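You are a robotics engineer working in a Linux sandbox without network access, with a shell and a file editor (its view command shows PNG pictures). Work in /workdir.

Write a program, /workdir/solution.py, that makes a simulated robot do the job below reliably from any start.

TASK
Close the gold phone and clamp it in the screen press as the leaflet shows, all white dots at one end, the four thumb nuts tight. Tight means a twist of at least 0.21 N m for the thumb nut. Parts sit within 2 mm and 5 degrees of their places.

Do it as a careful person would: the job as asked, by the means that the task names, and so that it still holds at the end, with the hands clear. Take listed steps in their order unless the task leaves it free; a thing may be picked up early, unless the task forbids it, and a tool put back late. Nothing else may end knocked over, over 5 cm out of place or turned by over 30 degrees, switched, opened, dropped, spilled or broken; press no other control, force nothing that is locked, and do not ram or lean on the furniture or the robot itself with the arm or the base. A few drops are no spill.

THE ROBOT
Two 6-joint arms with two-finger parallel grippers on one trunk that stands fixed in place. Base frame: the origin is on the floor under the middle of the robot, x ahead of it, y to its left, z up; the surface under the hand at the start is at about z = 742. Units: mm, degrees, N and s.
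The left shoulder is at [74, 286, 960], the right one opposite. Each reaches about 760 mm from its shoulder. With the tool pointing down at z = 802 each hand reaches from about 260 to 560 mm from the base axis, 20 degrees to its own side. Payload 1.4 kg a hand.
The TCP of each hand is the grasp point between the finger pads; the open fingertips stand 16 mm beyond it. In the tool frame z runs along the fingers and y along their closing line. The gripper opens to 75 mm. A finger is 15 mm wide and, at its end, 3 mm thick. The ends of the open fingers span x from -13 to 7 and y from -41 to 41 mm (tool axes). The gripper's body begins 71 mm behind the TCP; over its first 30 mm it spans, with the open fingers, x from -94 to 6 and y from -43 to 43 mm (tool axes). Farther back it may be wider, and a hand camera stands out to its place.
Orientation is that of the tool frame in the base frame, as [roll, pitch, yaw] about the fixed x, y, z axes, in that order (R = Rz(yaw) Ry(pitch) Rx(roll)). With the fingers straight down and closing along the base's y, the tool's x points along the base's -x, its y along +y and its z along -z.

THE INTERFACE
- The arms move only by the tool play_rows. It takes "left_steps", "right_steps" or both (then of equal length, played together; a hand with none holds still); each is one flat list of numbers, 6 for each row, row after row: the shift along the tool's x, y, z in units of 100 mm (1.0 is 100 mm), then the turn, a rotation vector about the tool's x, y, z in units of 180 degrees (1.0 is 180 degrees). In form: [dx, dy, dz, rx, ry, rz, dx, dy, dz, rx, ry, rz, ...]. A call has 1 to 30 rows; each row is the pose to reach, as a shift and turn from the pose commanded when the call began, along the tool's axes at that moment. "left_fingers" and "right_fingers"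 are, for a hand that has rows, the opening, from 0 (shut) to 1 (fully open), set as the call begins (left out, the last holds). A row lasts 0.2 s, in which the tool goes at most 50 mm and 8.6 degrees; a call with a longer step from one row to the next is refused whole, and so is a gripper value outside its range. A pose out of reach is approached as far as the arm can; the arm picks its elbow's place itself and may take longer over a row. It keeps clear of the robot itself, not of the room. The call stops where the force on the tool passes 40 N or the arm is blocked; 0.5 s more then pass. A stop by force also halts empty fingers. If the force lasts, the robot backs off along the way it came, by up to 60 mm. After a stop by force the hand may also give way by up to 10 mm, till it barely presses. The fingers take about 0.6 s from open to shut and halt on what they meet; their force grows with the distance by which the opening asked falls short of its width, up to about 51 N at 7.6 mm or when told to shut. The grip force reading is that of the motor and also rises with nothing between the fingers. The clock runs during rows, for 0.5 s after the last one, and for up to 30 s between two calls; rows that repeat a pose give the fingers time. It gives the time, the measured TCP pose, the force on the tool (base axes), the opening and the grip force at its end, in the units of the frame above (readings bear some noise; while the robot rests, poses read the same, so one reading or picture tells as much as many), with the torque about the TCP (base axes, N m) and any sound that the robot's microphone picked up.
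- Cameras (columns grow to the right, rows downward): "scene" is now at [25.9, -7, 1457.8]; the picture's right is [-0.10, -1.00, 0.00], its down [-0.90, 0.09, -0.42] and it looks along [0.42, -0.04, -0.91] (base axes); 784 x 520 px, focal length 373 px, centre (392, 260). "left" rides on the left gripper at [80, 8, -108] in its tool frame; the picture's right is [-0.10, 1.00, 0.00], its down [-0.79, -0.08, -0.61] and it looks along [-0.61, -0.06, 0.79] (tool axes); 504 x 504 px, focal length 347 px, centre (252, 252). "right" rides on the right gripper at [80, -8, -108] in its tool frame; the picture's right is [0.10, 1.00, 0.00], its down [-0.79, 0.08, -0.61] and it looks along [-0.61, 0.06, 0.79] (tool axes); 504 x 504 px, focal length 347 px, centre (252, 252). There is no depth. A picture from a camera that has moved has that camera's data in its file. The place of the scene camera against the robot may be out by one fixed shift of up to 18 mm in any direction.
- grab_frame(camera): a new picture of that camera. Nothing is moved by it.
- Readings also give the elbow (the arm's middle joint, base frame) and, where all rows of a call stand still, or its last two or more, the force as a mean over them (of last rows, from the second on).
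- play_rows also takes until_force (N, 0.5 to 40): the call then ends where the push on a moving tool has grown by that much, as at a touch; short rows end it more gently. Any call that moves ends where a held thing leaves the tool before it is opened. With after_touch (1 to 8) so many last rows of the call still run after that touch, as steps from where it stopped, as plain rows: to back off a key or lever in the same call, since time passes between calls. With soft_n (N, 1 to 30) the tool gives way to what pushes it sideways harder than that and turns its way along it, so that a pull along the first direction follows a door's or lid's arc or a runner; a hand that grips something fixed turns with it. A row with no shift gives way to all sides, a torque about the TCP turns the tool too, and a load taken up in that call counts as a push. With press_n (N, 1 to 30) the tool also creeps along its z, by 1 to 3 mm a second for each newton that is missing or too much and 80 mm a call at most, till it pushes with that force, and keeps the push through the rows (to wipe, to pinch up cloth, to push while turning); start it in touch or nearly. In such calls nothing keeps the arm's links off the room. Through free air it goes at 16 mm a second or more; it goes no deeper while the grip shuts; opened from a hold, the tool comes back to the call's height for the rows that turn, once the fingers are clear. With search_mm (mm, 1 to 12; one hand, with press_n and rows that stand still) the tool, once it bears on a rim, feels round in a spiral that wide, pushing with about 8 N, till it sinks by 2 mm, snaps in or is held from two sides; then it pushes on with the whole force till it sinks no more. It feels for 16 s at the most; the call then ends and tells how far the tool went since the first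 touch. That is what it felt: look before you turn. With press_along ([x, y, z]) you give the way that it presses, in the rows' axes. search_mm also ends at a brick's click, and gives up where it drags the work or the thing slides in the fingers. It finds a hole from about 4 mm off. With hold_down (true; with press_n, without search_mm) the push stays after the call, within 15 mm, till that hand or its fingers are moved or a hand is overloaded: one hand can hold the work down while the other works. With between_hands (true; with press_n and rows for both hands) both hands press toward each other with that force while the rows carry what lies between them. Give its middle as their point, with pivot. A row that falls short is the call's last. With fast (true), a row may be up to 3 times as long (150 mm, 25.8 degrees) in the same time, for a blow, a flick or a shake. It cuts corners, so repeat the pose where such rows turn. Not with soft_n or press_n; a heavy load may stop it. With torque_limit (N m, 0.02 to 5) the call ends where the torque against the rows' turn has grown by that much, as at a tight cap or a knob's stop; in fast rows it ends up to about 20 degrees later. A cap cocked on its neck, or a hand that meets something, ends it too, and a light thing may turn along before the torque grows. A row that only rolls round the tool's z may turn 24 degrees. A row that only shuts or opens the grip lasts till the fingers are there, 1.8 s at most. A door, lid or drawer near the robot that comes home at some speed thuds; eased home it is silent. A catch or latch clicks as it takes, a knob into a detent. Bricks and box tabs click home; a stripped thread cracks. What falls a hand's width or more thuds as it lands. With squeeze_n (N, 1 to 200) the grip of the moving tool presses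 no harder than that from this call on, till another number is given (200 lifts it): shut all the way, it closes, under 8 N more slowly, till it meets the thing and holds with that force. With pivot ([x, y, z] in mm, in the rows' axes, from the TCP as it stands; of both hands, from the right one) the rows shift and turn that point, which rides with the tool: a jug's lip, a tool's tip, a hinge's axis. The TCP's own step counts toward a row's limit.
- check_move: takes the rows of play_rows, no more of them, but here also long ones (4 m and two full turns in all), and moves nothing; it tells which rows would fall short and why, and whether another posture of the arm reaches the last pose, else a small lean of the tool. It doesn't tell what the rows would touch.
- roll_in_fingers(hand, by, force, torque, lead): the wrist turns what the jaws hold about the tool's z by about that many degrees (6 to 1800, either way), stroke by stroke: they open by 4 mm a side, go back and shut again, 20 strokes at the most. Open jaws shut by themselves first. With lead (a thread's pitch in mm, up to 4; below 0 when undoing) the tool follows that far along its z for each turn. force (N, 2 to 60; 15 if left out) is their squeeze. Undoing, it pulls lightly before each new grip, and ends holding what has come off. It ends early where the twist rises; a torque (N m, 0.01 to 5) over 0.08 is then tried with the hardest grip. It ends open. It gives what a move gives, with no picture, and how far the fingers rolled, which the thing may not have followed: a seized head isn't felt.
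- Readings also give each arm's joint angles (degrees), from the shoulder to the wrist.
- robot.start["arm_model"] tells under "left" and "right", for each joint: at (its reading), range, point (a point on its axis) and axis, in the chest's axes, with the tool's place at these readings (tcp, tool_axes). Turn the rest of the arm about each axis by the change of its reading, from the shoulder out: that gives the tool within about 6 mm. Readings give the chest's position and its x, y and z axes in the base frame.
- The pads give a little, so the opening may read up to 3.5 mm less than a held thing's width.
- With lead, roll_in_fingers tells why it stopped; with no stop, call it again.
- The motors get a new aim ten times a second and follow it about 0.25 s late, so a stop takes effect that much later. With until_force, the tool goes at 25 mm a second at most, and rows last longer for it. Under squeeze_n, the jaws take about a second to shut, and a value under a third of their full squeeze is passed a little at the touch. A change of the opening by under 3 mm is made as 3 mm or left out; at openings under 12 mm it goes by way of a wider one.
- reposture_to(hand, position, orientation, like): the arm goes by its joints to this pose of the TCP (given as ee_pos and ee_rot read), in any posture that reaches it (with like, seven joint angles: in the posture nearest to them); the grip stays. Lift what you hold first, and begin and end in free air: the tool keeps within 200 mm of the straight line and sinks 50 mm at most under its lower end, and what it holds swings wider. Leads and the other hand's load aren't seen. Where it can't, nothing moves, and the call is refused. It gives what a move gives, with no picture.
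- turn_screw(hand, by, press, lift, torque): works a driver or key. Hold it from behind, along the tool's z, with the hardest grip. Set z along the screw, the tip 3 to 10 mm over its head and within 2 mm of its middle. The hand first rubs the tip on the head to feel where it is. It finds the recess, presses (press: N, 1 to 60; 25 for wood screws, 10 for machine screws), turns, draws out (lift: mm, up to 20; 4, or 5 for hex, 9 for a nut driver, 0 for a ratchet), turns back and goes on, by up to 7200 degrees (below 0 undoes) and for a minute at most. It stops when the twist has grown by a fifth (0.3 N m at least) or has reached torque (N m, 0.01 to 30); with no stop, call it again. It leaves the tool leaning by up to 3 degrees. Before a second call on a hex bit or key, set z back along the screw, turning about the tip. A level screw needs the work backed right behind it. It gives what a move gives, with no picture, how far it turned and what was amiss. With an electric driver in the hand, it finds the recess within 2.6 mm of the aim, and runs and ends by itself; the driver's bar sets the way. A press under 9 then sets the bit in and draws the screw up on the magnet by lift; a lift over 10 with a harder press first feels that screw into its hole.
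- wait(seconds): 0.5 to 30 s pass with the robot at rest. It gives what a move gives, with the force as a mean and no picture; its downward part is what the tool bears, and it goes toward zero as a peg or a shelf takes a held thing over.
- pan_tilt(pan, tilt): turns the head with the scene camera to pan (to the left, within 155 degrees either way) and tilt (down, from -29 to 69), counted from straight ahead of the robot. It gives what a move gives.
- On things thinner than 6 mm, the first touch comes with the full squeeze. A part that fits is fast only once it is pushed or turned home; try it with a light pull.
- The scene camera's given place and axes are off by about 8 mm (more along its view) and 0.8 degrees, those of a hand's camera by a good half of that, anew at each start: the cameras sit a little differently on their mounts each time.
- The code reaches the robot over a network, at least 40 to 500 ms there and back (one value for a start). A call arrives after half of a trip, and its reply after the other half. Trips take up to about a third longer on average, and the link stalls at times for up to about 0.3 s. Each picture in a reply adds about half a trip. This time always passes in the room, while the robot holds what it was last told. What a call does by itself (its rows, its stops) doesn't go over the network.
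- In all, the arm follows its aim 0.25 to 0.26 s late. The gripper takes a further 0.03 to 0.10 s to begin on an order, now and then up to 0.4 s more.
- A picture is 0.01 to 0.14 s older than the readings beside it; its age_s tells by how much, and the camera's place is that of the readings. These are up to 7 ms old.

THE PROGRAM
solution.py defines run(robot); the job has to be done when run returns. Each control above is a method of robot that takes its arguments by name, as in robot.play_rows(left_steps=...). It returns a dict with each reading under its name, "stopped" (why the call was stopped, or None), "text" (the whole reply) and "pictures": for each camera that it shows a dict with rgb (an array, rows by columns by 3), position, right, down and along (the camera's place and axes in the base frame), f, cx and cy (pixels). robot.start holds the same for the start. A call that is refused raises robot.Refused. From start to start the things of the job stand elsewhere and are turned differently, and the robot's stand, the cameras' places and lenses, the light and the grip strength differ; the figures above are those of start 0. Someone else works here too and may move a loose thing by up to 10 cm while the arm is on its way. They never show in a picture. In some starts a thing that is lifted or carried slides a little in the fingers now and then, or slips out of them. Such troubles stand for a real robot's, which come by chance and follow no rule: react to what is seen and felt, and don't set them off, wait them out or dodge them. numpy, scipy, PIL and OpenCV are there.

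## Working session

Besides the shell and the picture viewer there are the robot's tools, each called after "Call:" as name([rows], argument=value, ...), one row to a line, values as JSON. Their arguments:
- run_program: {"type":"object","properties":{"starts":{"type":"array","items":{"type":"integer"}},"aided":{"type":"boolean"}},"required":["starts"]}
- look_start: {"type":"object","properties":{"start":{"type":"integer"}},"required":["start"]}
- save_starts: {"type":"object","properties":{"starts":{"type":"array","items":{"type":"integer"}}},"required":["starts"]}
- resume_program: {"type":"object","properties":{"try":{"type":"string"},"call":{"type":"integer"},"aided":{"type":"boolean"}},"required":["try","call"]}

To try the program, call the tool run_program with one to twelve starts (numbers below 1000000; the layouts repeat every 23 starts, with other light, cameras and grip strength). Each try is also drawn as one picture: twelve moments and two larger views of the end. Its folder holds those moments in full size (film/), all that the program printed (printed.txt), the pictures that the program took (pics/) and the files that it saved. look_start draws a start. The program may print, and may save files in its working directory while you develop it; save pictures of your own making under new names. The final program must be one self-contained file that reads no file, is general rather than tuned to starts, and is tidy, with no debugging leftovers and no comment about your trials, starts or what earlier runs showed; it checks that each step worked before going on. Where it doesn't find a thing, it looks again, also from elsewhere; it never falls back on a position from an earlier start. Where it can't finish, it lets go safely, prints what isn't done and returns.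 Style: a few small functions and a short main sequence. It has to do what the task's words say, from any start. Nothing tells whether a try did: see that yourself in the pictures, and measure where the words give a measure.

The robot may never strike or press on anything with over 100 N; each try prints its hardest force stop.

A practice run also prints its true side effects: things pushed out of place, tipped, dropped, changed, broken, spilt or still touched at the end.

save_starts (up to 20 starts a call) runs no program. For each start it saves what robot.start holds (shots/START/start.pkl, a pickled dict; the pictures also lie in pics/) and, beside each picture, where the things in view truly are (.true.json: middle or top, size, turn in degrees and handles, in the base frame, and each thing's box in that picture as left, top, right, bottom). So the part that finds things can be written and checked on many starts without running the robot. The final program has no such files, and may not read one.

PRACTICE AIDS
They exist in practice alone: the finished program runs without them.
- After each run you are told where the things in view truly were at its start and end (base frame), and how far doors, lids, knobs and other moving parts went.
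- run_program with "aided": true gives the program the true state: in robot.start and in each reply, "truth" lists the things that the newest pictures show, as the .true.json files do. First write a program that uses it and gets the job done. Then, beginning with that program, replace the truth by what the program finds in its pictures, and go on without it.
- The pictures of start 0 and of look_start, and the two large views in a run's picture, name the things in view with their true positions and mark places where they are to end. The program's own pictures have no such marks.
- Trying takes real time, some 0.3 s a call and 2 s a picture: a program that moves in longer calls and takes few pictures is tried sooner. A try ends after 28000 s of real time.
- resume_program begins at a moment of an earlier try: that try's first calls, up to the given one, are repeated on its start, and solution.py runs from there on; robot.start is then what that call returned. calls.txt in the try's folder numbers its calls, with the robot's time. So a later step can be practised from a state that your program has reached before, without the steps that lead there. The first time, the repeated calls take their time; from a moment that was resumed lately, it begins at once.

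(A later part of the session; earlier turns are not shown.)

```bash
cd /workdir && ls && wc -l s/*.py
```

```text
G.json
att.py
ba.py
ba0.pkl
build.py
d2.py
dev.py
devhead.py
drops.py
e1.py
e2.py
e3.py
e4.py
e5.py
e6.py
ed.py
errdata.py
faults.txt
fin.py
fit.py
fl.sh
geo.py
jj.py
lg.sh
limit.txt
mont.py
nplot.py
nutturns.py
ny.py
p2.py
pics
r1.py
r2.py
r3.py
refit.py
resume.txt
rp.py
runs
s
s_v1
s_v2
s_v3
shots
slips.py
solution.py
src
start0
sv.py
t1.py
t10.py
t11.py
t12.py
t13.py
t14.py
t15.py
t16.py
t17.py
t18.py
t19.py
t2.py
t20.py
t21.py
t22.py
t23.py
t3.py
t4.py
t5.py
t6.py
t7.py
t8.py
t9.py
tab.py
tr.py
tt.py
tw.sh
x1.py
x2.py
x3.py
x4.py
x5.py
x6.py
x7.py
zoom.py
  118 s/a_geometry.py
  119 s/b_shapes.py
   69 s/c_belief.py
  279 s/d_vision.py
  158 s/e_arm.py
  148 s/f_bench.py
  251 s/g_plan.py
   91 s/h_skills.py
  235 s/i_parts.py
  135 s/j_nuts.py
   53 s/z_main.py
 1656 total
```

```bash
cd /workdir && cat s/i_parts.py s/z_main.py
```

```text
# ---------------------------------------------------------------- moving parts

SQUEEZE = {"plate": 35.0, "nut": 20.0}
WEIGHT = {"plate": 2.5}
HELD = (0.7, 0.7, 0.2, 0.5, 0.5, 1.5)
SLIDING = (0.3, 0.3, 0.15, 0.4, 0.4, 0.5)
NUDGED = (0.4, 0.4, 0.0, 0.0, 0.0, 0.3)
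LET_GO = (0.7, 0.7, 0.5, 1, 1, 1)


def hold_of(arm, part):
    return inv(part.pose) @ arm.tool.pose


def is_holding(arm, part):
    return -5 < arm.opening - width_in(part, hold_of(arm, part)) < 2


def misfit(part, place):
    """How far a part's corners are beside their places at most, and how far each is above."""
    corners = part.shape.grid(2, 2, 0) * (part.kind != "nut")
    off = apply(inv(place.pose) @ part.pose, corners) - corners
    dev_log("  misfit", part.kind, to_twist(inv(place.pose) @ part.pose), part.match)  #DEV
    return np.abs(off[:, :2]).max() - (part.kind == "nut"), off[:, 2]


def sight(bench, arm, part, from_afar):
    """Looks at a part, and from afar seeks it near by if it fits poorly. It must not have moved much."""
    expected = part.pose
    part.doubt((3, 3, 0, 0, 0, 3))
    view = bench.look(arm, part)
    if from_afar and part.match < SURE_MATCH and part.parent is bench.room:
        bench.find(view, part, expected[:3, 3], 130, strayed=True)
    change = to_twist(inv(expected) @ part.pose)
    missed = part.match < GOOD_MATCH - 0.1 and (from_afar or part.seen > WELL_SEEN)
    if missed or norm(change[:3]) > 15 or norm(change[3:]) > 12:
        raise Trouble(f"the {part.kind} is not where it was")


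def approach(bench, arm, part, hold, opening):
    """Brings the fingers, opened so far, from above to a pose on a part."""
    park(bench, arm.other)
    arm.grip(max(opening, 40))
    travel(bench, arm, vantage(bench, arm, part.pose @ hold))
    sight(bench, arm, part, from_afar=True)
    if opening < 40:
        arm.grip(opening)
    travel(bench, arm, raised(arm, part.pose @ hold, LIFT))
    sight(bench, arm, part, from_afar=False)
    arm.steer(shift(z=2) @ part.pose @ hold, 1.3, 2.5, tries=6)
    arm.steer(shift(z=-0.7) @ part.pose @ hold, 3, 0.9, tries=5)
    dev_log("  pick miss", arm.miss(part.pose @ hold))  #DEV


def pick(bench, arm, part, hold):
    approach(bench, arm, part, hold, width_in(part, hold) + (14 if part.parent is bench.room else 6))
    arm.grip(0, SQUEEZE.get(part.kind, 17.0))
    dev_log("  grip", part.kind, width_in(part, hold), arm.opening)  #DEV
    if not is_holding(arm, part):
        raise Trouble(f"the {part.kind} was not gripped")
    off = to_twist(inv(arm.tool.pose) @ part.pose @ hold)
    part.hang(arm.tool, from_twist(off * (1, 0, 1, 1, 1, part.kind in ROUND_WIDTH)) @ inv(hold), HELD)
    arm.hold, arm.weight = hold, WEIGHT.get(part.kind, 0.3)
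    bench.look(arm, part)
    dev_log("  held", to_twist(inv(hold) @ hold_of(arm, part)), part.match)  #DEV
    withdraw(arm)


def push(bench, part, arm, start, move):
    """Pushes a part with the shut fingertips, and finds it again."""
    approach(bench, arm, part, start, 3)
    path = shift(*np.outer(move, (0.1, 0.4, 0.7, 1, 0.9))) @ shift(z=-4) @ part.pose @ start
    arm.follow(arm.solve(path), pace=5)
    withdraw(arm)
    survey(bench, [part], strayed=True)
    dev_mark(bench, "pushed")  #DEV


def check_press(bench):
    if bench.base.seen > WELL_SEEN and bench.base.match < 0.3:
        raise Trouble("the press is not where it was")


def watch(bench, arm, part):
    """Looks at the part in the hand, which may have slid, and at what it may have nudged."""
    if not is_holding(arm, part):
        raise Trouble(f"the {part.kind} has slipped out")
    part.doubt(SLIDING)
    for other in bench.parts:
        other.doubt(NUDGED if other is not part else EXACT)
    bench.look(arm, part)


def lower(bench, arm, part, entry):
    """Lowers a held part onto its place, past guides of height `entry`, until it is seen to sit there."""
    def over(height):
        return bench.place.pose @ shift(z=height) @ hold_of(arm, part)

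    entered = max(entry - 4, entry / 3)
    travel(bench, arm, raised(arm, over(entry), LIFT), part)
    dev_fault(bench, arm, part)  #DEV
    watch(bench, arm, part)
    for leeway in (1.0, 1.1, 1.3, 1.6):
        check_press(bench)
        arm.steer(over(entry + 4), 2.5, 2.5)
        watch(bench, arm, part)
        arm.steer(over(entry + 2), 0.6, 1.2, tries=8)
        arm.steer(over(entered), 0.7, 1.5, tries=5)
        if arm.miss(over(entered))[Z] > -2.5:
            arm.steer(over(-0.8), 2, 1, tries=5)
        watch(bench, arm, part)
        beside, above = misfit(part, bench.place)
        if beside < leeway * (0.9 + 0.4 * (entry > 2)) and above.mean() < leeway * (0.8 + 0.06 * entry):
            return
        if part.match < 0.3:
            break
    raise Trouble(f"the {part.kind} does not go down")


def let_go(arm):
    arm.weight = 0.0
    arm.follow([arm.solve(shift(z=8) @ arm.tool.pose)], pace=2.5, **arm.fingers_to(arm.opening + 6))
    withdraw(arm, LIFT - 8)


def put(bench, arm, part, parent, place, entry):
    """Puts the part in the hand at its place on a parent."""
    bench.place.hang(parent, place, EXACT)
    lower(bench, arm, part, entry)
    part.hand_over(parent, LET_GO)
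    let_go(arm)


def lay_down(bench, arm, part, spot):
    """Lays the part in the hand on a free spot."""
    travel(bench, arm, raised(arm, spot @ arm.hold, LIFT), part)
    watch(bench, arm, part)
    arm.steer(spot @ shift(z=3) @ arm.hold, 5, 2.5, tries=5)
    arm.steer(spot @ arm.hold, 6, 1.2, tries=5)
    watch(bench, arm, part)
    bench.lay(part, levelled(part.pose, spot[2, 3]))
    let_go(arm)


def set_aside(bench, arm, part):
    spots = free_spots(bench, part, 300)
    cost = strain(arm, obstacles(bench, arm, part), spots @ arm.hold, arm.opening + 14)
    if not np.isfinite(cost).any():
        raise Trouble(f"there is no room for the {part.kind}")
    lay_down(bench, arm, part, spots[cost.argmin()])


def free_hand(bench, arm):
    """Empties a hand and lifts it clear. What it holds is set aside; what it has lost is taken to lie under it."""
    arm.rest()
    for part in bench.parts:
        if part.parent is arm.tool and is_holding(arm, part):
            withdraw(arm)
            return set_aside(bench, arm, part)
        if part.parent is arm.tool:
            bench.lay(part, resting(part.shape, part.pose, bench.supports(part)))
            part.match = 0.0
    let_go(arm)


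def recover(bench, part):
    """Frees the hands, and seeks the part at work and the press if they were not seen where they should be."""
    for arm in bench.arms:
        if not is_parked(arm):
            free_hand(bench, arm)
    lost = [thing for thing in (bench.base, part) if thing.match < GOOD_MATCH and (thing is part or thing.seen > WELL_SEEN)]
    if lost:
        survey(bench, lost, strayed=True)


def persist(bench, part, step, tries):
    """Repeats a step, which is told how often it has been tried, until it gives a result."""
    trouble = None
    for count in range(tries):
        try:
            if trouble:
                recover(bench, part)
            trouble = None
            if result := step(count):
                return result
        except Trouble as error:
            trouble = error
            dev_log("TROUBLE", trouble)  #DEV
            dev_mark(bench, "trouble")  #DEV
    raise trouble or Trouble(f"the {part.kind} is not in its place")


def loosen(bench, part, may_clear):
    """Makes a part easier to hold: moves what is in the way, or else pushes it."""
    cost, plan = plan_push(bench, part)
    if may_clear and cost > 0 and (other := in_the_way(bench, part, cost)):
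        bring(bench, other, bench.room, free_spots(bench, other))
    elif plan:
        push(bench, part, *plan)
    else:
        raise Trouble(f"the {part.kind} cannot be reached")


def is_seated(bench, arm, part, entry, leeway):
    bench.look(arm, part)
    beside, above = misfit(part, bench.place)
    dev_mark(bench, part.kind)  #DEV
    return part.match > GOOD_MATCH - 0.3 * leeway and max(beside - 1.7, above.max() - 1.3 - 0.06 * entry) < leeway


def bring(bench, part, parent, places, entry=0.0):
    """Brings a part to one of its places on a parent, by way of free spots where the arms need that."""
    tried = []

    def step(count):
        if part.parent is bench.room and least_effort(bench, part) > AWKWARD + count:
            return loosen(bench, part, may_clear=parent is not bench.room)
        arm, hold, target, place = plan_transfer(bench, part, parent, places, tried)
        tried.append((arm, hold))
        pick(bench, arm, part, hold)
        if target is bench.room:
            lay_down(bench, arm, part, place)
            return parent is bench.room
        put(bench, arm, part, parent, place, entry)
        return is_seated(bench, arm, part, entry, leeway=0.1 * count)

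    persist(bench, part, step, tries=14)


def fit(bench, part, parent, offset, entry):
    """Fits a part at an offset on a parent and with its heading, past guides of height `entry`."""
    headings = np.arange(0, 360, max(30, SYMMETRY.get(part.kind, 360)))
    bring(bench, part, parent, shift(*offset) @ turn(Z, headings), entry)


# ---------------------------------------------------------------- the job

def get_ready(bench):
    fold_arms(bench)
    survey(bench, [bench.mat, *bench.parts])
    for arm in bench.arms[::-1]:
        calibrate(bench, arm)
    bench.rails.hang(bench.room, levelled(bench.parts[KINDS.index("screen")].pose, SURFACE), EXACT)
    dev_mark(bench, "calibrated")  #DEV


def leaflet(bench):
    """The steps in their order. Each part gets the heading of the base, which puts all white dots at one end."""
    base, plate, pad, second_pad, screen, phone, battery, *nuts, board = bench.parts
    return [("finding the parts", get_ready),
            ("first pad", fit, pad, base, (0, 0, 16.5), 8),
            ("phone", fit, phone, base, (0, 0, 21.7), 3),
            ("board", fit, board, phone, (*BOARD_POCKET, 1.3), 1.5),
            ("battery", fit, battery, phone, (*BATTERY_POCKET, 1.3), 1.5),
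            ("screen", fit, screen, phone, (0, 0, 6.3), 1),
            ("second pad", fit, second_pad, phone, (0, 0, 9.3), 0),
            ("plate", fit, plate, base, (0, 0, 35.3), 20),
            *[("a nut", fit_nut, nut, stud) for nut, stud in zip(nuts, STUDS[[0, 2, 1, 3]])],
            ("tightening the nuts", tighten_all, nuts)]


def stand_clear(bench):
    for arm in bench.arms:
        try:
            if any(part.parent is arm.tool for part in bench.parts) or arm.tool.pose[2, 3] < SURFACE + 80:
                free_hand(bench, arm)
            park(bench, arm)
        except (Trouble, bench.robot.Refused) as trouble:
            print(f"The {arm.side} hand is not clear: {trouble}.")


def run(robot):
    robot = DevRobot(robot)  #DEV
    bench = Bench(robot)
    steps = leaflet(bench)
    dev_resume(bench, steps)  #DEV
    for done, (_, action, *details) in enumerate(steps):
        _DEV["left"] = len(steps) - done  #DEV
        try:
            action(bench, *details)
        except (Trouble, robot.Refused) as trouble:
            print(f"Stopped: {trouble}. Not done:", ", ".join(step[0] for step in steps[done:]))
            break
    stand_clear(bench)
    bench.overview(*HEAD_POSES[0])  #DEV
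    dev_mark(bench, "end")  #DEV
```

```bash
cd /workdir && cat s/e_arm.py s/h_skills.py; cat fin.py; python3 fin.py 028 2>&1 | tail -40
```

```text
# ---------------------------------------------------------------- arms

FRICTION = np.array([0.28, 1.0, 0.6, 0.7, 0.62, 0.5])
JOINT_SIGMAS = (1.0, 1.5, 2.0, 3.5, 3.5, 3.5)
SLACK = (0.6, 0.6, 0.6, 0.15, 0.15, 0.15)
PARKED = {"left": (35.0, -16.0, 104.0, 92.0, 0.0, 0.0), "right": (24.0, -22.0, 98.0, 92.0, 0.0, 0.0)}
STIFFNESS = np.array([24.4, 24.4, 24.4, 3.0, 3.0, 3.0])
IDLE = FRICTION * 0.3
ROUGHNESS = (0.12, 0.1, 0.2, 0.1, 0.06, 0.03)
HEED = np.array([1, 1, 0.5, 0.4, 0.4, 0.8])
FULL_OPENING, LEAST_BEND = 75.0, 18.0


def camera_pose(picture):
    u, _, v = np.linalg.svd(np.stack([picture["right"], picture["down"], picture["along"]], 1))
    return from_axes(u @ v, picture["position"])


class Arm:
    """One arm: its readings, its learnt errors and its basic moves."""

    def __init__(self, robot, side, room):
        self.robot, self.side, self.links, self.other = robot, side, [], None
        self.hold, self.weight, self.own_twist = np.eye(4), 0.0, 0.09
        joint_sigmas = [(0.3, 0.3, 0.3, *(0.1 + sigma * np.eye(3)[axis])) for axis, sigma in zip(AXES, JOINT_SIGMAS)]
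        for sigma in ((6, 6, 6, 0.7, 0.7, 0.7), *joint_sigmas, SLACK):
            self.links.append(Node(room.belief, (self.links or [room])[-1], np.eye(4), sigma))
        self.tool = self.links[-1]
        self.tool.shape = PALM
        self.fingers = [Node(room.belief, self.tool, np.eye(4), (0.1, 0.15, 0.1, 0.1, 0.1, 0.1), FINGERS[way])
                        for way in (1, -1)]
        self.read(robot.start)
        mount = inv(self.measured) @ camera_pose(robot.start["pictures"][side])
        self.camera = Node(room.belief, self.tool, mount, (3, 3, 5, 0.4, 0.4, 0.4))
        self.command, self.pictured = self.measured, self.joints

    def read(self, reply):
        axes = Rotation.from_euler("xyz", reply[self.side + "_ee_rot"], degrees=True).as_matrix()
        self.measured = from_axes(axes, reply[self.side + "_ee_pos"])
        self.joints = joints_for(self.side, self.measured)
        self.opening = reply[self.side + "_gripper_width"]
        self.twist = reply[self.side + "_torque"][2] - self.own_twist
        for link, step in zip(self.links, self.steps(self.joints)):
            link.local = step
        for node, way in zip(self.fingers, (1, -1)):
            node.local = shift(y=way * self.opening / 2)

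    @property
    def aim(self):
        return joints_for(self.side, self.command)

    @property
    def offsets(self):
        return np.array([to_twist(link.error)[3 + axis] for link, axis in zip(self.links[1:], AXES)])

    def steps(self, joints):
        """The steps from link to link. Near full stretch, the errors of the joints cost some reach."""
        stretch = 1 / np.sin(np.radians(np.maximum(joints[..., 2], LEAST_BEND) / 2))
        return link_steps(self.side, joints, FOREARM - 0.0073 * (stretch * self.offsets[1:4].sum()) ** 2)

    def frames(self, joints):
        """Where the links truly are at these joint readings."""
        return chained(step @ link.error for step, link in zip(self.steps(joints), self.links))

    def solve(self, poses, rounds=6):
        """The joint readings at which the tool is truly at these poses."""
        nominal, offsets = poses, self.offsets
        for _ in range(rounds):
            joints = joints_for(self.side, nominal, LEAST_BEND + offsets[2])
            nominal = tool_pose(self.side, joints) @ inv(self.frames(joints - offsets)[-1]) @ poses
        return joints_for(self.side, nominal, LEAST_BEND + offsets[2]) - offsets

    def rest(self):
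        self.read(self.robot.wait(seconds=0.5))

    def play(self, path, **options):
        """Plays joint angles as rows. Tells why it stopped early, if it did."""
        poses = tool_pose(self.side, np.clip(path, JOINT_LOW - 3, JOINT_HIGH + 2))
        for first in range(0, len(poses), 30):
            part = poses[first:first + 30]
            rows = np.array([to_twist(step) for step in inv(self.command) @ part]) / np.repeat((100, 180), 3)
            reply = self.robot.play_rows(**{self.side + "_steps": rows.ravel().tolist()}, **options)
            self.read(reply)
            self.command = part[-1]
            if reply["stopped"] or "out of reach" in reply["text"]:
                self.other.read(reply)
                self.command, self.other.command = self.measured, self.other.measured
                return reply["stopped"] or "out of reach"
        return None

    def spaced(self, waypoints, pace, swing=7.5):
        """Fills in joint angles so that the tool goes at most `pace` mm and `swing` degrees a row."""
        path = []
        for a, b in zip(waypoints, waypoints[1:]):
            poses = tool_pose(self.side, np.linspace(a, b, 5))
            steps = 4 * np.array([to_twist(step) for step in inv(poses[:-1]) @ poses[1:]])
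            count = int(max(norm(steps[:, :3], axis=1).max() / pace, norm(steps[:, 3:], axis=1).max() / swing)) + 1
            path += list(np.linspace(a, b, count + 1)[1:])

    def follow(self, waypoints, pace=35.0, swing=7.5, **options):
        """Moves through joint angles, aiming ahead of each joint by most of what its friction holds it back."""
        path = self.spaced([self.joints, *waypoints], pace, swing)
        ahead = path + self.sag() + 0.7 * FRICTION * np.clip(np.diff([self.joints, *path], axis=0) / 0.1, -1, 1)
        fast = swing > 8
        rows = self.spaced([self.aim, *ahead], *((140, 25.5) if fast else (48, 8.4)))
        stop = self.play([self.aim, *rows] if "squeeze_n" in options else rows, fast=fast, **options)
        if stop and "torque" not in stop:
            raise Trouble(f"the {self.side} arm was stopped: {stop}")
        return not stop

    def miss(self, pose):
        """Shift and turn, in the room's axes, from where the tool truly is to a pose."""
        tool = self.tool.pose
        return np.r_[pose[:3, 3] - tool[:3, 3], to_twist(pose @ inv(tool))[3:]]

    def lever(self):
        """The tool's shift and turn for a degree of each joint."""
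        return 10 * np.array([self.miss(pose) for pose in self.frames(self.joints + 0.1 * np.eye(6))[-1]]).T

    def sag(self):
        """How far the aim has to lead the joints to bear the weight in the hand."""
        return self.weight * self.lever()[2] / STIFFNESS

    def ease(self, joints):
        stop = self.play(joints + np.outer((0.55, 0.2, 0), self.aim - joints))
        if stop:
            raise Trouble(f"the {self.side} arm was stopped: {stop}")

    def correction(self, miss):
        """Joint changes that make up for a miss with as few joints as will do, since each one sticks and slips."""
        used = combinations(*[(0, 1)] * 6).T
        levers, wanted = self.lever() * HEED[:, None] * used[:, None], (miss * HEED)[:, None]
        changes = np.linalg.solve(levers.swapaxes(1, 2) @ levers + 0.2 * np.eye(6), levers.swapaxes(1, 2) @ wanted)
        cost = ((levers @ changes - wanted) ** 2 + 0.2 * changes ** 2).sum((1, 2)) + used @ ROUGHNESS
        return changes[cost.argmin(), :, 0]

    def steer(self, pose, beside, above, tries=10):
        """Goes straight to a pose and corrects the aim until the readings agree, within these margins."""
        if norm(self.miss(pose) * (1, 1, 1, 3, 3, 3)) > 7:
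            self.follow([self.solve(pose)], pace=5)
        for _ in range(tries):
            miss = self.miss(pose)
            dev_log("    steer", miss)  #DEV
            if norm(np.delete(miss * HEED, Z)) < beside and abs(miss[Z]) < above:
                return
            change, lag = self.correction(np.clip(miss, -4, 4)), self.aim - self.joints - self.sag()
            way = np.sign(change.round(6))
            lag = np.where(way, way * np.maximum(way * lag, 0.6 * FRICTION) + 0.8 * change, np.clip(lag, -IDLE, IDLE))
            self.ease(self.joints + self.sag() + np.clip(lag, -FRICTION - 1.2, FRICTION + 1.2))

    def fingers_to(self, opening, squeeze=200.0):
        return {self.side + "_fingers": min(1.0, opening / FULL_OPENING), "squeeze_n": squeeze}

    def grip(self, opening, squeeze=200.0):
        self.play([self.aim], **self.fingers_to(opening, squeeze))


# ---------------------------------------------------------------- looking round

HEAD_POSES = ((10, 55), (20, 60), (0, 50))
WRIST_POSES = ((0, 0, 0, 140), (20, 20, 50, 110), (-10, -20, -50, 110), (25, -15, 0, 100))


def travel(bench, arm, goal, load=None, wanted_gap=22.0):
    """Takes an arm round the obstacles to these joint angles, gently at both ends."""
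    speed = (35, 7.5) if load else (50, 14)
    path = np.vstack([arm.joints, arm.spaced([arm.joints, *route(bench, arm, np.array(goal), load, wanted_gap)], *speed)])
    setting_out, arriving = 0.6 * path[0] + 0.4 * path[1], path[-1] + np.outer((0.45, 0.15, 0), path[-2] - path[-1])
    arm.follow([setting_out, *path[1:-1], *arriving], *np.multiply(speed, 1.05))


def withdraw(arm, height=LIFT, **options):
    arm.follow([raised(arm, arm.tool.pose, height)], pace=10, **options)


def is_parked(arm):
    return np.abs(arm.joints - PARKED[arm.side]).max() < 5


def park(bench, arm):
    if not is_parked(arm):
        travel(bench, arm, PARKED[arm.side], wanted_gap=40)


def fold_arms(bench):
    """Takes the arms out of the head's view, drawing each in before it turns."""
    for arm in bench.arms:
        arm.follow([np.r_[arm.joints[0], PARKED[arm.side][1:]], np.array(PARKED[arm.side])])


def hover(bench, arm, points, weights, wrist):
    """Takes a hand, with the wrist in a given pose, to where its camera shows most of some points."""
    lean, swing, roll, height = map(float, wrist)
    places = apply(bench.mat.pose, combinations(np.arange(-160, 120, 20), np.arange(-240, 200, 20), (height,)).T)
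    poses = (shift(*places.T) @ turn(Z, bearing_of(arm.side, places))
             @ turn(Y, 180 - lean) @ turn(X, swing) @ turn(Z, roll))
    sights = apply(inv(poses @ arm.camera.local), points)
    off = norm(sights[..., :2] / np.maximum(sights[..., 2:], 1) - (0, -0.3), axis=-1)
    cost = 100 * strain(arm, obstacles(bench, arm, roomy=True), poses, FULL_OPENING, 70) - np.exp(-5 * off ** 2) @ weights
    park(bench, arm.other)
    if np.isfinite(cost.min()):
        travel(bench, arm, arm.solve(poses[cost.argmin()]), wanted_gap=50)


def views(bench, last_seen):
    """Views of the bench: from the head, then from the hands, first of where things were last seen."""
    for arm in bench.arms:
        park(bench, arm)
    for pan, down in HEAD_POSES:
        yield bench.overview(pan, down)
    for point in (*last_seen, *apply(bench.mat.pose, 0.6 * bench.mat.shape.grid(2, 3, 0))):
        if point[2] > 0:
            arm = min(bench.arms, key=lambda one: abs(norm(point - SHOULDER[one.side]) - 450))
            hover(bench, arm, [point], [100], (15, 0, 0, 120))
            yield bench.picture(arm)


def survey(bench, missing, strayed=False):
    """Looks round until the missing things are found."""
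    for view in views(bench, [thing.pose[:3, 3] for thing in missing]):
        if bench.mat not in missing:
            bench.track(view, NEAR if view.camera is bench.head else WIDE)
        elif not bench.find(view, bench.mat, (450, 100, SURFACE), 300):
            continue
        for part in bench.parts:
            if part not in missing and part.parent is bench.room and part.seen > WELL_SEEN and part.match < GOOD_MATCH:
                bench.find(view, part, part.pose[:3, 3], 130)
        height = {"screen": RAIL_HEIGHT * (not strayed)}
        missing = [part for part in bench.parts if part in missing and not (part.seen > WELL_SEEN and part.match > 0.85)
                   and not bench.find(view, part, apply(bench.mat.pose, (0, 0, height.get(part.kind, 0))), 370, strayed)]
        dev_view(bench, view)  #DEV
        if not missing:
            return
    raise Trouble("not found: " + ", ".join(thing.kind for thing in missing))


def calibrate(bench, arm):
    """Looks at the parts with the wrist bent several ways, which teaches the arm's errors."""
    sizes = [norm(part.shape.half) for part in bench.parts]
    for wrist, opening in zip(WRIST_POSES, (FULL_OPENING, 25, 50, FULL_OPENING)):
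        hover(bench, arm, [part.pose[:3, 3] for part in bench.parts], sizes, wrist)
        arm.grip(opening)
        view = bench.picture(arm)
        if wrist is WRIST_POSES[0]:
            align(view, [arm.tool, *arm.fingers], arm.fingers, NEAR)
        bench.track(view, WIDE)
"""fin.py runs: last known true offsets (base frame) of the stacked parts"""
from d2 import *
W={'board':BOARD_POCKET,'battery':BATTERY_POCKET}
for run in sorted(sum([glob.glob(f'runs/{r}_start*') for r in sys.argv[1:]],[])):
    last={}; B=None
    for nm,kw,r,n in calls(run[5:]):
        T=[t for t in r.get('truth') or [] if 'tablet' not in t['name']]
        B=next((t for t in T if 'press base' in t['name']),B)
        for t in T:
            k=t['name'].split()[-1]
            if B and k in('pad','phone','board','battery','screen','plate') and t['centre'][2]>758 and norm(np.subtract(t['centre'],B['centre'])[:2])<50:
                k+='2'*(k=='pad' and t['centre'][2]>768)
                d=apply(turn(Z,-B['yaw']),np.subtract(t['centre'],B['centre']))[:2]-W.get(k,(0,0))
                last[k]='%s %.1f/%d@%d'%(k[:4],norm(d),(t['yaw']-B['yaw']+90)%180-90,n)
    print(run[5:],' '.join(last.values()))
028_start10 pad2 0.0/-1@922 pad 0.0/0@922 phon 0.0/0@922 boar 0.5/0@922 batt 0.3/0@922 scre 0.0/0@922 plat 1.0/0@923
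028_start12 pad2 0.0/0@51 pad 1.0/0@442 phon 0.0/0@442 boar 0.6/0@441 batt 0.9/0@441 scre 0.0/0@442
028_start13 pad2 2.0/0@558 pad 0.0/0@640 phon 1.0/0@643 boar 0.4/0@558 batt 0.7/0@558 scre 1.0/0@1129 plat 0.0/0@1129
028_start14 pad2 2.0/0@876 pad 0.0/0@877 phon 1.0/0@877 boar 0.2/0@876 batt 1.4/0@876 scre 1.0/0@877 plat 1.4/0@877
028_start15 pad2 2.2/0@874 pad 1.4/-1@874 phon 0.0/-1@874 boar 1.0/0@874 batt 0.6/-1@874 scre 0.0/0@874 plat 0.0/-1@875
028_start16 pad2 2.2/0@855 pad 1.0/0@855 phon 0.0/0@855 boar 0.7/0@301 batt 0.7/0@301 scre 0.0/0@855 plat 1.0/0@856
028_start17 pad2 1.0/0@938 pad 0.0/0@938 phon 1.0/0@938 boar 0.7/1@937 batt 0.9/0@937 scre 0.0/0@938 plat 1.0/0@938
028_start20 pad2 1.4/0@1280 pad 0.0/0@1280 phon 1.0/0@1280 boar 1.0/1@1279 batt 0.6/0@1279 scre 0.0/0@1280 plat 0.0/0@1280
028_start8 pad2 1.4/0@577 pad 0.0/0@577 phon 1.0/0@577 boar 0.5/0@576 batt 0.6/0@577 scre 0.0/0@577 plat 1.0/0@577
028_start9 pad2 2.2/-1@1092 pad 1.4/0@1092 phon 1.0/-1@1092 boar 0.5/0@1091 batt 1.2/-1@1091 scre 1.0/-1@1092 plat 1.0/0@1092
```

```bash
cd /workdir && cat s/j_nuts.py; cat devhead.py; cat p2.py
```

```text
# ---------------------------------------------------------------- thumb nuts

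PITCH, THREAD_START, NEARLY_HOME = 1.25, 48.5, 6 * 360 - 15
NUT_OPENING, NUT_CORNERS, STROKE_STEP = 42.0, 26.0, 7.5
TIGHT, TAUT = 0.34, 0.08


def plan_strokes(bench, nut, spans):
    """The arm and its holds round a nut, clockwise, that make the longest and easiest stroke of these."""
    options = []
    for arm, lean in itertools.product(bench.arms, (8.0, 16.0, 24.0, 32.0)):
        azimuths = bearing_of(arm.side, nut.pose[:3, 3]) - heading(nut.pose) - STROKE_STEP * np.arange(-15, 16)
        holds = leaning_holds(0.0, 6.0, azimuths, lean)
        cost = strain(arm, obstacles(bench, arm, nut), nut.pose @ holds, NUT_OPENING, 10) + 0.3 * is_parked(arm)
        options += [((1 + cost[a:a + count + 1].mean() + lean / 60) / count, arm, holds[a:a + count + 1])
                    for count in np.int64(np.divide(spans, STROKE_STEP)) for a in range(len(cost) - count)]
    cost, arm, holds = min(options, key=lambda option: option[0])
    dev_log("strokes", cost, arm.side, len(holds), 180 - tilt(holds[0]))  #DEV
    if not np.isfinite(cost):
        raise Trouble("a nut cannot be reached")
    return arm, holds


def reach_nut(bench, arm, nut, hold):
    park(bench, arm.other)
    if abs(arm.opening - NUT_OPENING) > 3:
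        arm.grip(NUT_OPENING)
    travel(bench, arm, raised(arm, nut.pose @ hold, LIFT))
    bench.base.doubt((1, 1, 0, 0, 0, 1))
    bench.look(arm, nut)
    check_press(bench)
    arm.steer(nut.pose @ hold, 2, 1.2)


def wind(nut, degrees):
    nut.wound += degrees
    nut.local = nut.local @ shift(z=-PITCH * degrees / 360)


def turned_since(arm, start):
    return (10 - heading(arm.tool.pose @ inv(start))) % 360 - 10


def stroke(arm, nut, degrees):
    """Grips a nut lightly and turns it clockwise; the first stroke presses it onto the thread."""
    start, (swing, press) = arm.tool.pose, (23, 1) if nut.wound else (12, 3)
    angles = np.linspace(0, -degrees - 1, int(degrees / swing) + 2)[1:]
    path = arm.solve(shift(z=-press) @ nut.pose @ turn(Z, angles) @ hold_of(arm, nut))
    try:
        arm.follow(np.clip(path, JOINT_LOW, JOINT_HIGH), 60, swing + 1, **arm.fingers_to(0, 20))
    finally:
        wind(nut, turned_since(arm, start) * is_holding(arm, nut))
        dev_log("stroke", degrees, nut.wound, arm.opening, arm.twist, arm.miss(arm.frames(path[-1])[-1]), dev_truth(arm.robot, nut))  #DEV
    if not is_holding(arm, nut):
        raise Trouble("a nut was not gripped")
    arm.own_twist += 0.1 * np.clip(arm.twist, -0.1, 0.1)


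def swing_back(arm, nut, holds):
    path = arm.solve(shift(z=1) @ nut.pose @ holds[::3])
    arm.follow(path[path[:, 5] < max(arm.joints[5] - 5, path[1, 5])][::-1], 60, 24, **arm.fingers_to(NUT_OPENING))
    arm.steer(nut.pose @ holds[0], 2.5, 2)


def check_height(bench, arm, nut):
    """Takes back counted turns which a nut is seen not to have made."""
    nut.forget(1.0, (0.1, 0.1, 1.5, 0.1, 0.1, 0.1))
    bench.look(arm, nut)
    behind = nut.error[2, 3]
    dev_log("  behind", behind, nut.match)  #DEV
    nut.forget(1.0, (0.1, 0.1, 0.3, 0.1, 0.1, 0.1))
    if behind > 1.5:
        wind(nut, -min(nut.wound, (behind - 0.7) * 360 / PITCH))


def run_down(bench, nut):
    """Winds a nut down until it is nearly home. Any farther, and it would tilt the plate."""
    arm, holds = plan_strokes(bench, nut, (45, 90, 135, 180, 225))
    reach_nut(bench, arm, nut, holds[0])
    for _ in range(60):
        stroke(arm, nut, np.clip(NEARLY_HOME - nut.wound, 5, STROKE_STEP * (len(holds) - 1)))
        if nut.wound > NEARLY_HOME - 12:
            check_height(bench, arm, nut)
        if nut.wound > NEARLY_HOME - 12:
            withdraw(arm, **arm.fingers_to(NUT_OPENING))
            return True
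        swing_back(arm, nut, holds)
    raise Trouble("a nut does not run down")


def grip_flats(arm, nut, holds):
    """Takes the hardest grip, a little farther round if the fingers met the nut's corners."""
    arm.grip(0)
    if arm.opening > NUT_CORNERS:
        arm.grip(NUT_OPENING)
        arm.steer(nut.pose @ holds[3], 2, 1.2)
        arm.grip(0)
    if not is_holding(arm, nut):
        raise Trouble("a nut was not gripped")


def tighten(bench, nut, most):
    """Turns a nut in small steps until the wrist feels it tight. Tells by how many degrees it gave way."""
    arm, holds = plan_strokes(bench, nut, (45, most + 30))
    reach_nut(bench, arm, nut, holds[0])
    grip_flats(arm, nut, holds)
    slack, hold, angle = arm.tool.pose, hold_of(arm, nut), 0.0
    while arm.twist < TIGHT and angle < STROKE_STEP * (len(holds) - 4):
        if arm.twist < TAUT:
            slack = arm.tool.pose
        angle += 0.7 + 5 * (TIGHT - max(arm.twist, -TAUT))
        arm.play([arm.solve(shift(z=1) @ nut.pose @ turn(Z, -angle) @ hold)])
        dev_log("  twist", arm.twist, heading(arm.tool.pose), arm.opening, arm.miss(nut.pose @ holds[0])[2], dev_truth(arm.robot, nut))  #DEV
    given = max(1.0, turned_since(arm, slack)) if arm.twist >= TIGHT else most
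    dev_log("tightened", given, arm.twist, arm.opening, arm.own_twist, "low", arm.miss(nut.pose @ holds[0])[2])  #DEV
    withdraw(arm, **arm.fingers_to(NUT_OPENING))
    dev_mark(bench, "tight")  #DEV
    return given


def fit_nut(bench, nut, stud):
    fit(bench, nut, bench.base, (*stud, THREAD_START), 8)
    nut.hang(bench.base, shift(*stud, THREAD_START), (0.1, 0.1, 0.3, 0.1, 0.1, 0.1))
    persist(bench, bench.base, lambda _: run_down(bench, nut), 4)
    dev_mark(bench, "run down")  #DEV


def tighten_all(bench, nuts):
    """Tightens the nuts crosswise, a little at a time, until a whole round finds each one tight."""
    for most in (30, 45, 60, 90, 90, 90, 90, 90):
        if max(persist(bench, bench.base, lambda _: tighten(bench, nut, most), 4) for nut in nuts) < 6:
            return
    raise Trouble("the nuts do not stay tight")


import pickle as _pk, time as _tm, os as _os
np.set_printoptions(precision=2, suppress=True, linewidth=200)
_DEV = dict(calls=0, pics=0, t=0.0, truth=None)
def _fmt(a):
    if isinstance(a, (float, np.floating)): return '%.2f' % a
    return str(a)
def dev_log(*a):
    with open('log.txt', 'a') as f: f.write('[%d %.0fs] ' % (_DEV['calls'], _DEV['t']) + ' '.join(_fmt(x) for x in a) + '\n')
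def dev_view(bench, view):
    dev_log('  pic', _DEV['pics'], ' '.join('%s:%.2f/%.0f' % (t.kind[:5], t.match, t.seen) for t in bench.scenery() if t.seen > 5 and (t.kind != 'robot' or t.parent is view.camera.parent)))
    with open('views.pkl', 'ab') as f:
        _pk.dump(dict(call=_DEV['calls'], pic=_DEV['pics'], camera=view.camera.pose, things=[(t.kind if t.kind != 'robot' else {id(PALM): 'palm', id(DECK): 'deck', id(FINGERS[1]): 'f1', id(FINGERS[-1]): 'f-1'}[id(t.shape)], t.pose, t.match, t.seen, bench.belief.nodes.index(t), t.parent and bench.belief.nodes.index(t.parent)) for t in bench.scenery()]), f)
def dev_state(bench):
    N = bench.belief.nodes
    return dict(cov=bench.belief.cov.astype(np.float64), nodes=[(n.parent and N.index(n.parent), n.local, n.error) for n in N], arms=[{k: v for k, v in a.__dict__.items() if isinstance(v, (np.ndarray, float, int))} for a in bench.arms], dev=dict(_DEV), wound=[n.wound for n in N])
def dev_load(bench, s):
    N = bench.belief.nodes
    bench.belief.cov = s['cov'].copy()
    for n, (p, l, e) in zip(N, s['nodes']): n.parent, n.local, n.error = (None if p is None else N[p]), l, e
    for n, w in zip(N, s.get('wound', [])): n.wound = w
    for a, d in zip(bench.arms, s['arms']): a.__dict__.update(d)
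    _DEV.update(s['dev'])
def dev_mark(bench, name):
    dev_log('MARK', name)
    _pk.dump(dev_state(bench), open('mark_%d.pkl' % _DEV['calls'], 'wb'))
class DevRobot:
    def __init__(s, robot):
        s._r, s.start, s.Refused = robot, robot.start, robot.Refused
        if robot.start.get('time_s'):
            s.start = {**_pk.load(open('/workdir/shots/0/start.pkl', 'rb')), 'time_s': 1}
        with open('calls.pkl', 'ab') as f: _pk.dump(('start', {}, dict(robot.start), 0), f)
    def __getattr__(s, name):
        def call(**kw):
            if _os.path.exists('/workdir/STOP') or _os.path.exists('STOP') or _DEV['t'] > float(open('/workdir/limit.txt').read()): raise RuntimeError('dev cut-off')
            r = getattr(s._r, name)(**kw)
            _DEV['calls'] += 1; _DEV['t'] = r.get('time_s', _DEV['t']); _DEV['pics'] += name == 'grab_frame'
            s.last = r
            d = dict(r); d['pictures'] = {k: {**p, 'rgb': cv2.imencode('.png', p['rgb'], [cv2.IMWRITE_PNG_COMPRESSION, 1])[1]} for k, p in r.get('pictures', {}).items()}
            with open('calls.pkl', 'ab') as f: _pk.dump((name, kw, d, _DEV['calls']), f)
            if r.get('stopped'): dev_log('STOPPED', r['stopped'])
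            for line in r.get('text', '').split('\n'):
                if 'heard' in line or 'out of reach' in line: dev_log('TEXT', line[:300])
            return r
        return call

def dev_resume(bench, steps):
    if not bench.robot.start.get('time_s'): return False
    path, skip = open('/workdir/resume.txt').read().split()
    dev_load(bench, _pk.load(open(path, 'rb')))
    del steps[:len(steps) - _DEV['left'] + int(skip)]
    return True

def dev_truth(robot, nut):
    A = robot.last.get('truth') or []
    T = [t for t in A if t['name'] == 'thumb nut']
    if not T: return ''
    t = min(T, key=lambda t: norm(nut.pose[:2, 3] - t['centre'][:2]))
    return 'true yaw %d z %d %s' % (t['yaw'], t['centre'][2], t['foot_top_z']) + ''.join(' plate %s %d %s' % (p['centre'][:2], p['yaw'], p['foot_top_z']) for p in A if p['name'] == 'press plate')


def dev_fault(bench, arm, part):
    start = int(_os.getcwd().split('start')[-1]); key = 'fault%d' % bench.parts.index(part)
    plan = eval(open('/workdir/faults.txt').read()).get(start, '')
    if part.kind not in plan or _DEV.get(key): return
    _DEV[key] = 1; rng = np.random.default_rng([start, bench.parts.index(part)])
    off = rng.uniform(-35, 35, 2) + (bench.base.pose[:2, 3] - part.pose[:2, 3]) * 0.3
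    arm.follow([arm.solve(shift(z=15) @ arm.tool.pose), arm.solve(shift(*off, 20) @ arm.tool.pose @ turn(Z, rng.uniform(-20, 20)))])
    arm.grip(75); arm.rest(); dev_log('FAULT', part.kind, off)


def dev_find(bench, part, belief, match, likeness):
    s = belief[1][bench.belief.nodes.index(part)]; p = s['local'] @ s['error']
    if match > 0.5: dev_log('  find', part.kind, p[:3, 3], heading(p), tilt(p), match, s['seen'], likeness)
from d2 import *
import re
for run in sorted(sum([glob.glob(f'runs/{r}_start*') for r in sys.argv[1:]],[])):
    B=None; out=[]; last={}
    for nm,kw,r,n in calls(run[5:]):
        T=[t for t in r.get('truth') or [] if 'tablet' not in t['name']]
        B=next((t for t in T if 'press base' in t['name']),B)
        for t in T:
            k=t['name'].split()[-1]
            if B and (k=='pad' and 768<t['centre'][2]<777 or k=='plate' and 780<t['centre'][2]<793) and norm(np.subtract(t['centre'],B['centre'])[:2])<9:
                s='%s%d,%d'%(k[1].upper(),*np.subtract(t['centre'],B['centre'])[:2])
                if s!=last.get(k): out.append('%s@%d'%(s,n))
                last[k]=s
    print(run[5:],B['yaw'],' '.join(out[:16]))
    L=[re.sub(r'\s+',' ',l) for l in open(run+'/log.txt') if 'misfit pad' in l or 'misfit plate' in l]
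    print('     ',' | '.join(re.sub(r' \d+s\] misfit','',l)[:30] for l in L[-4:]))
```

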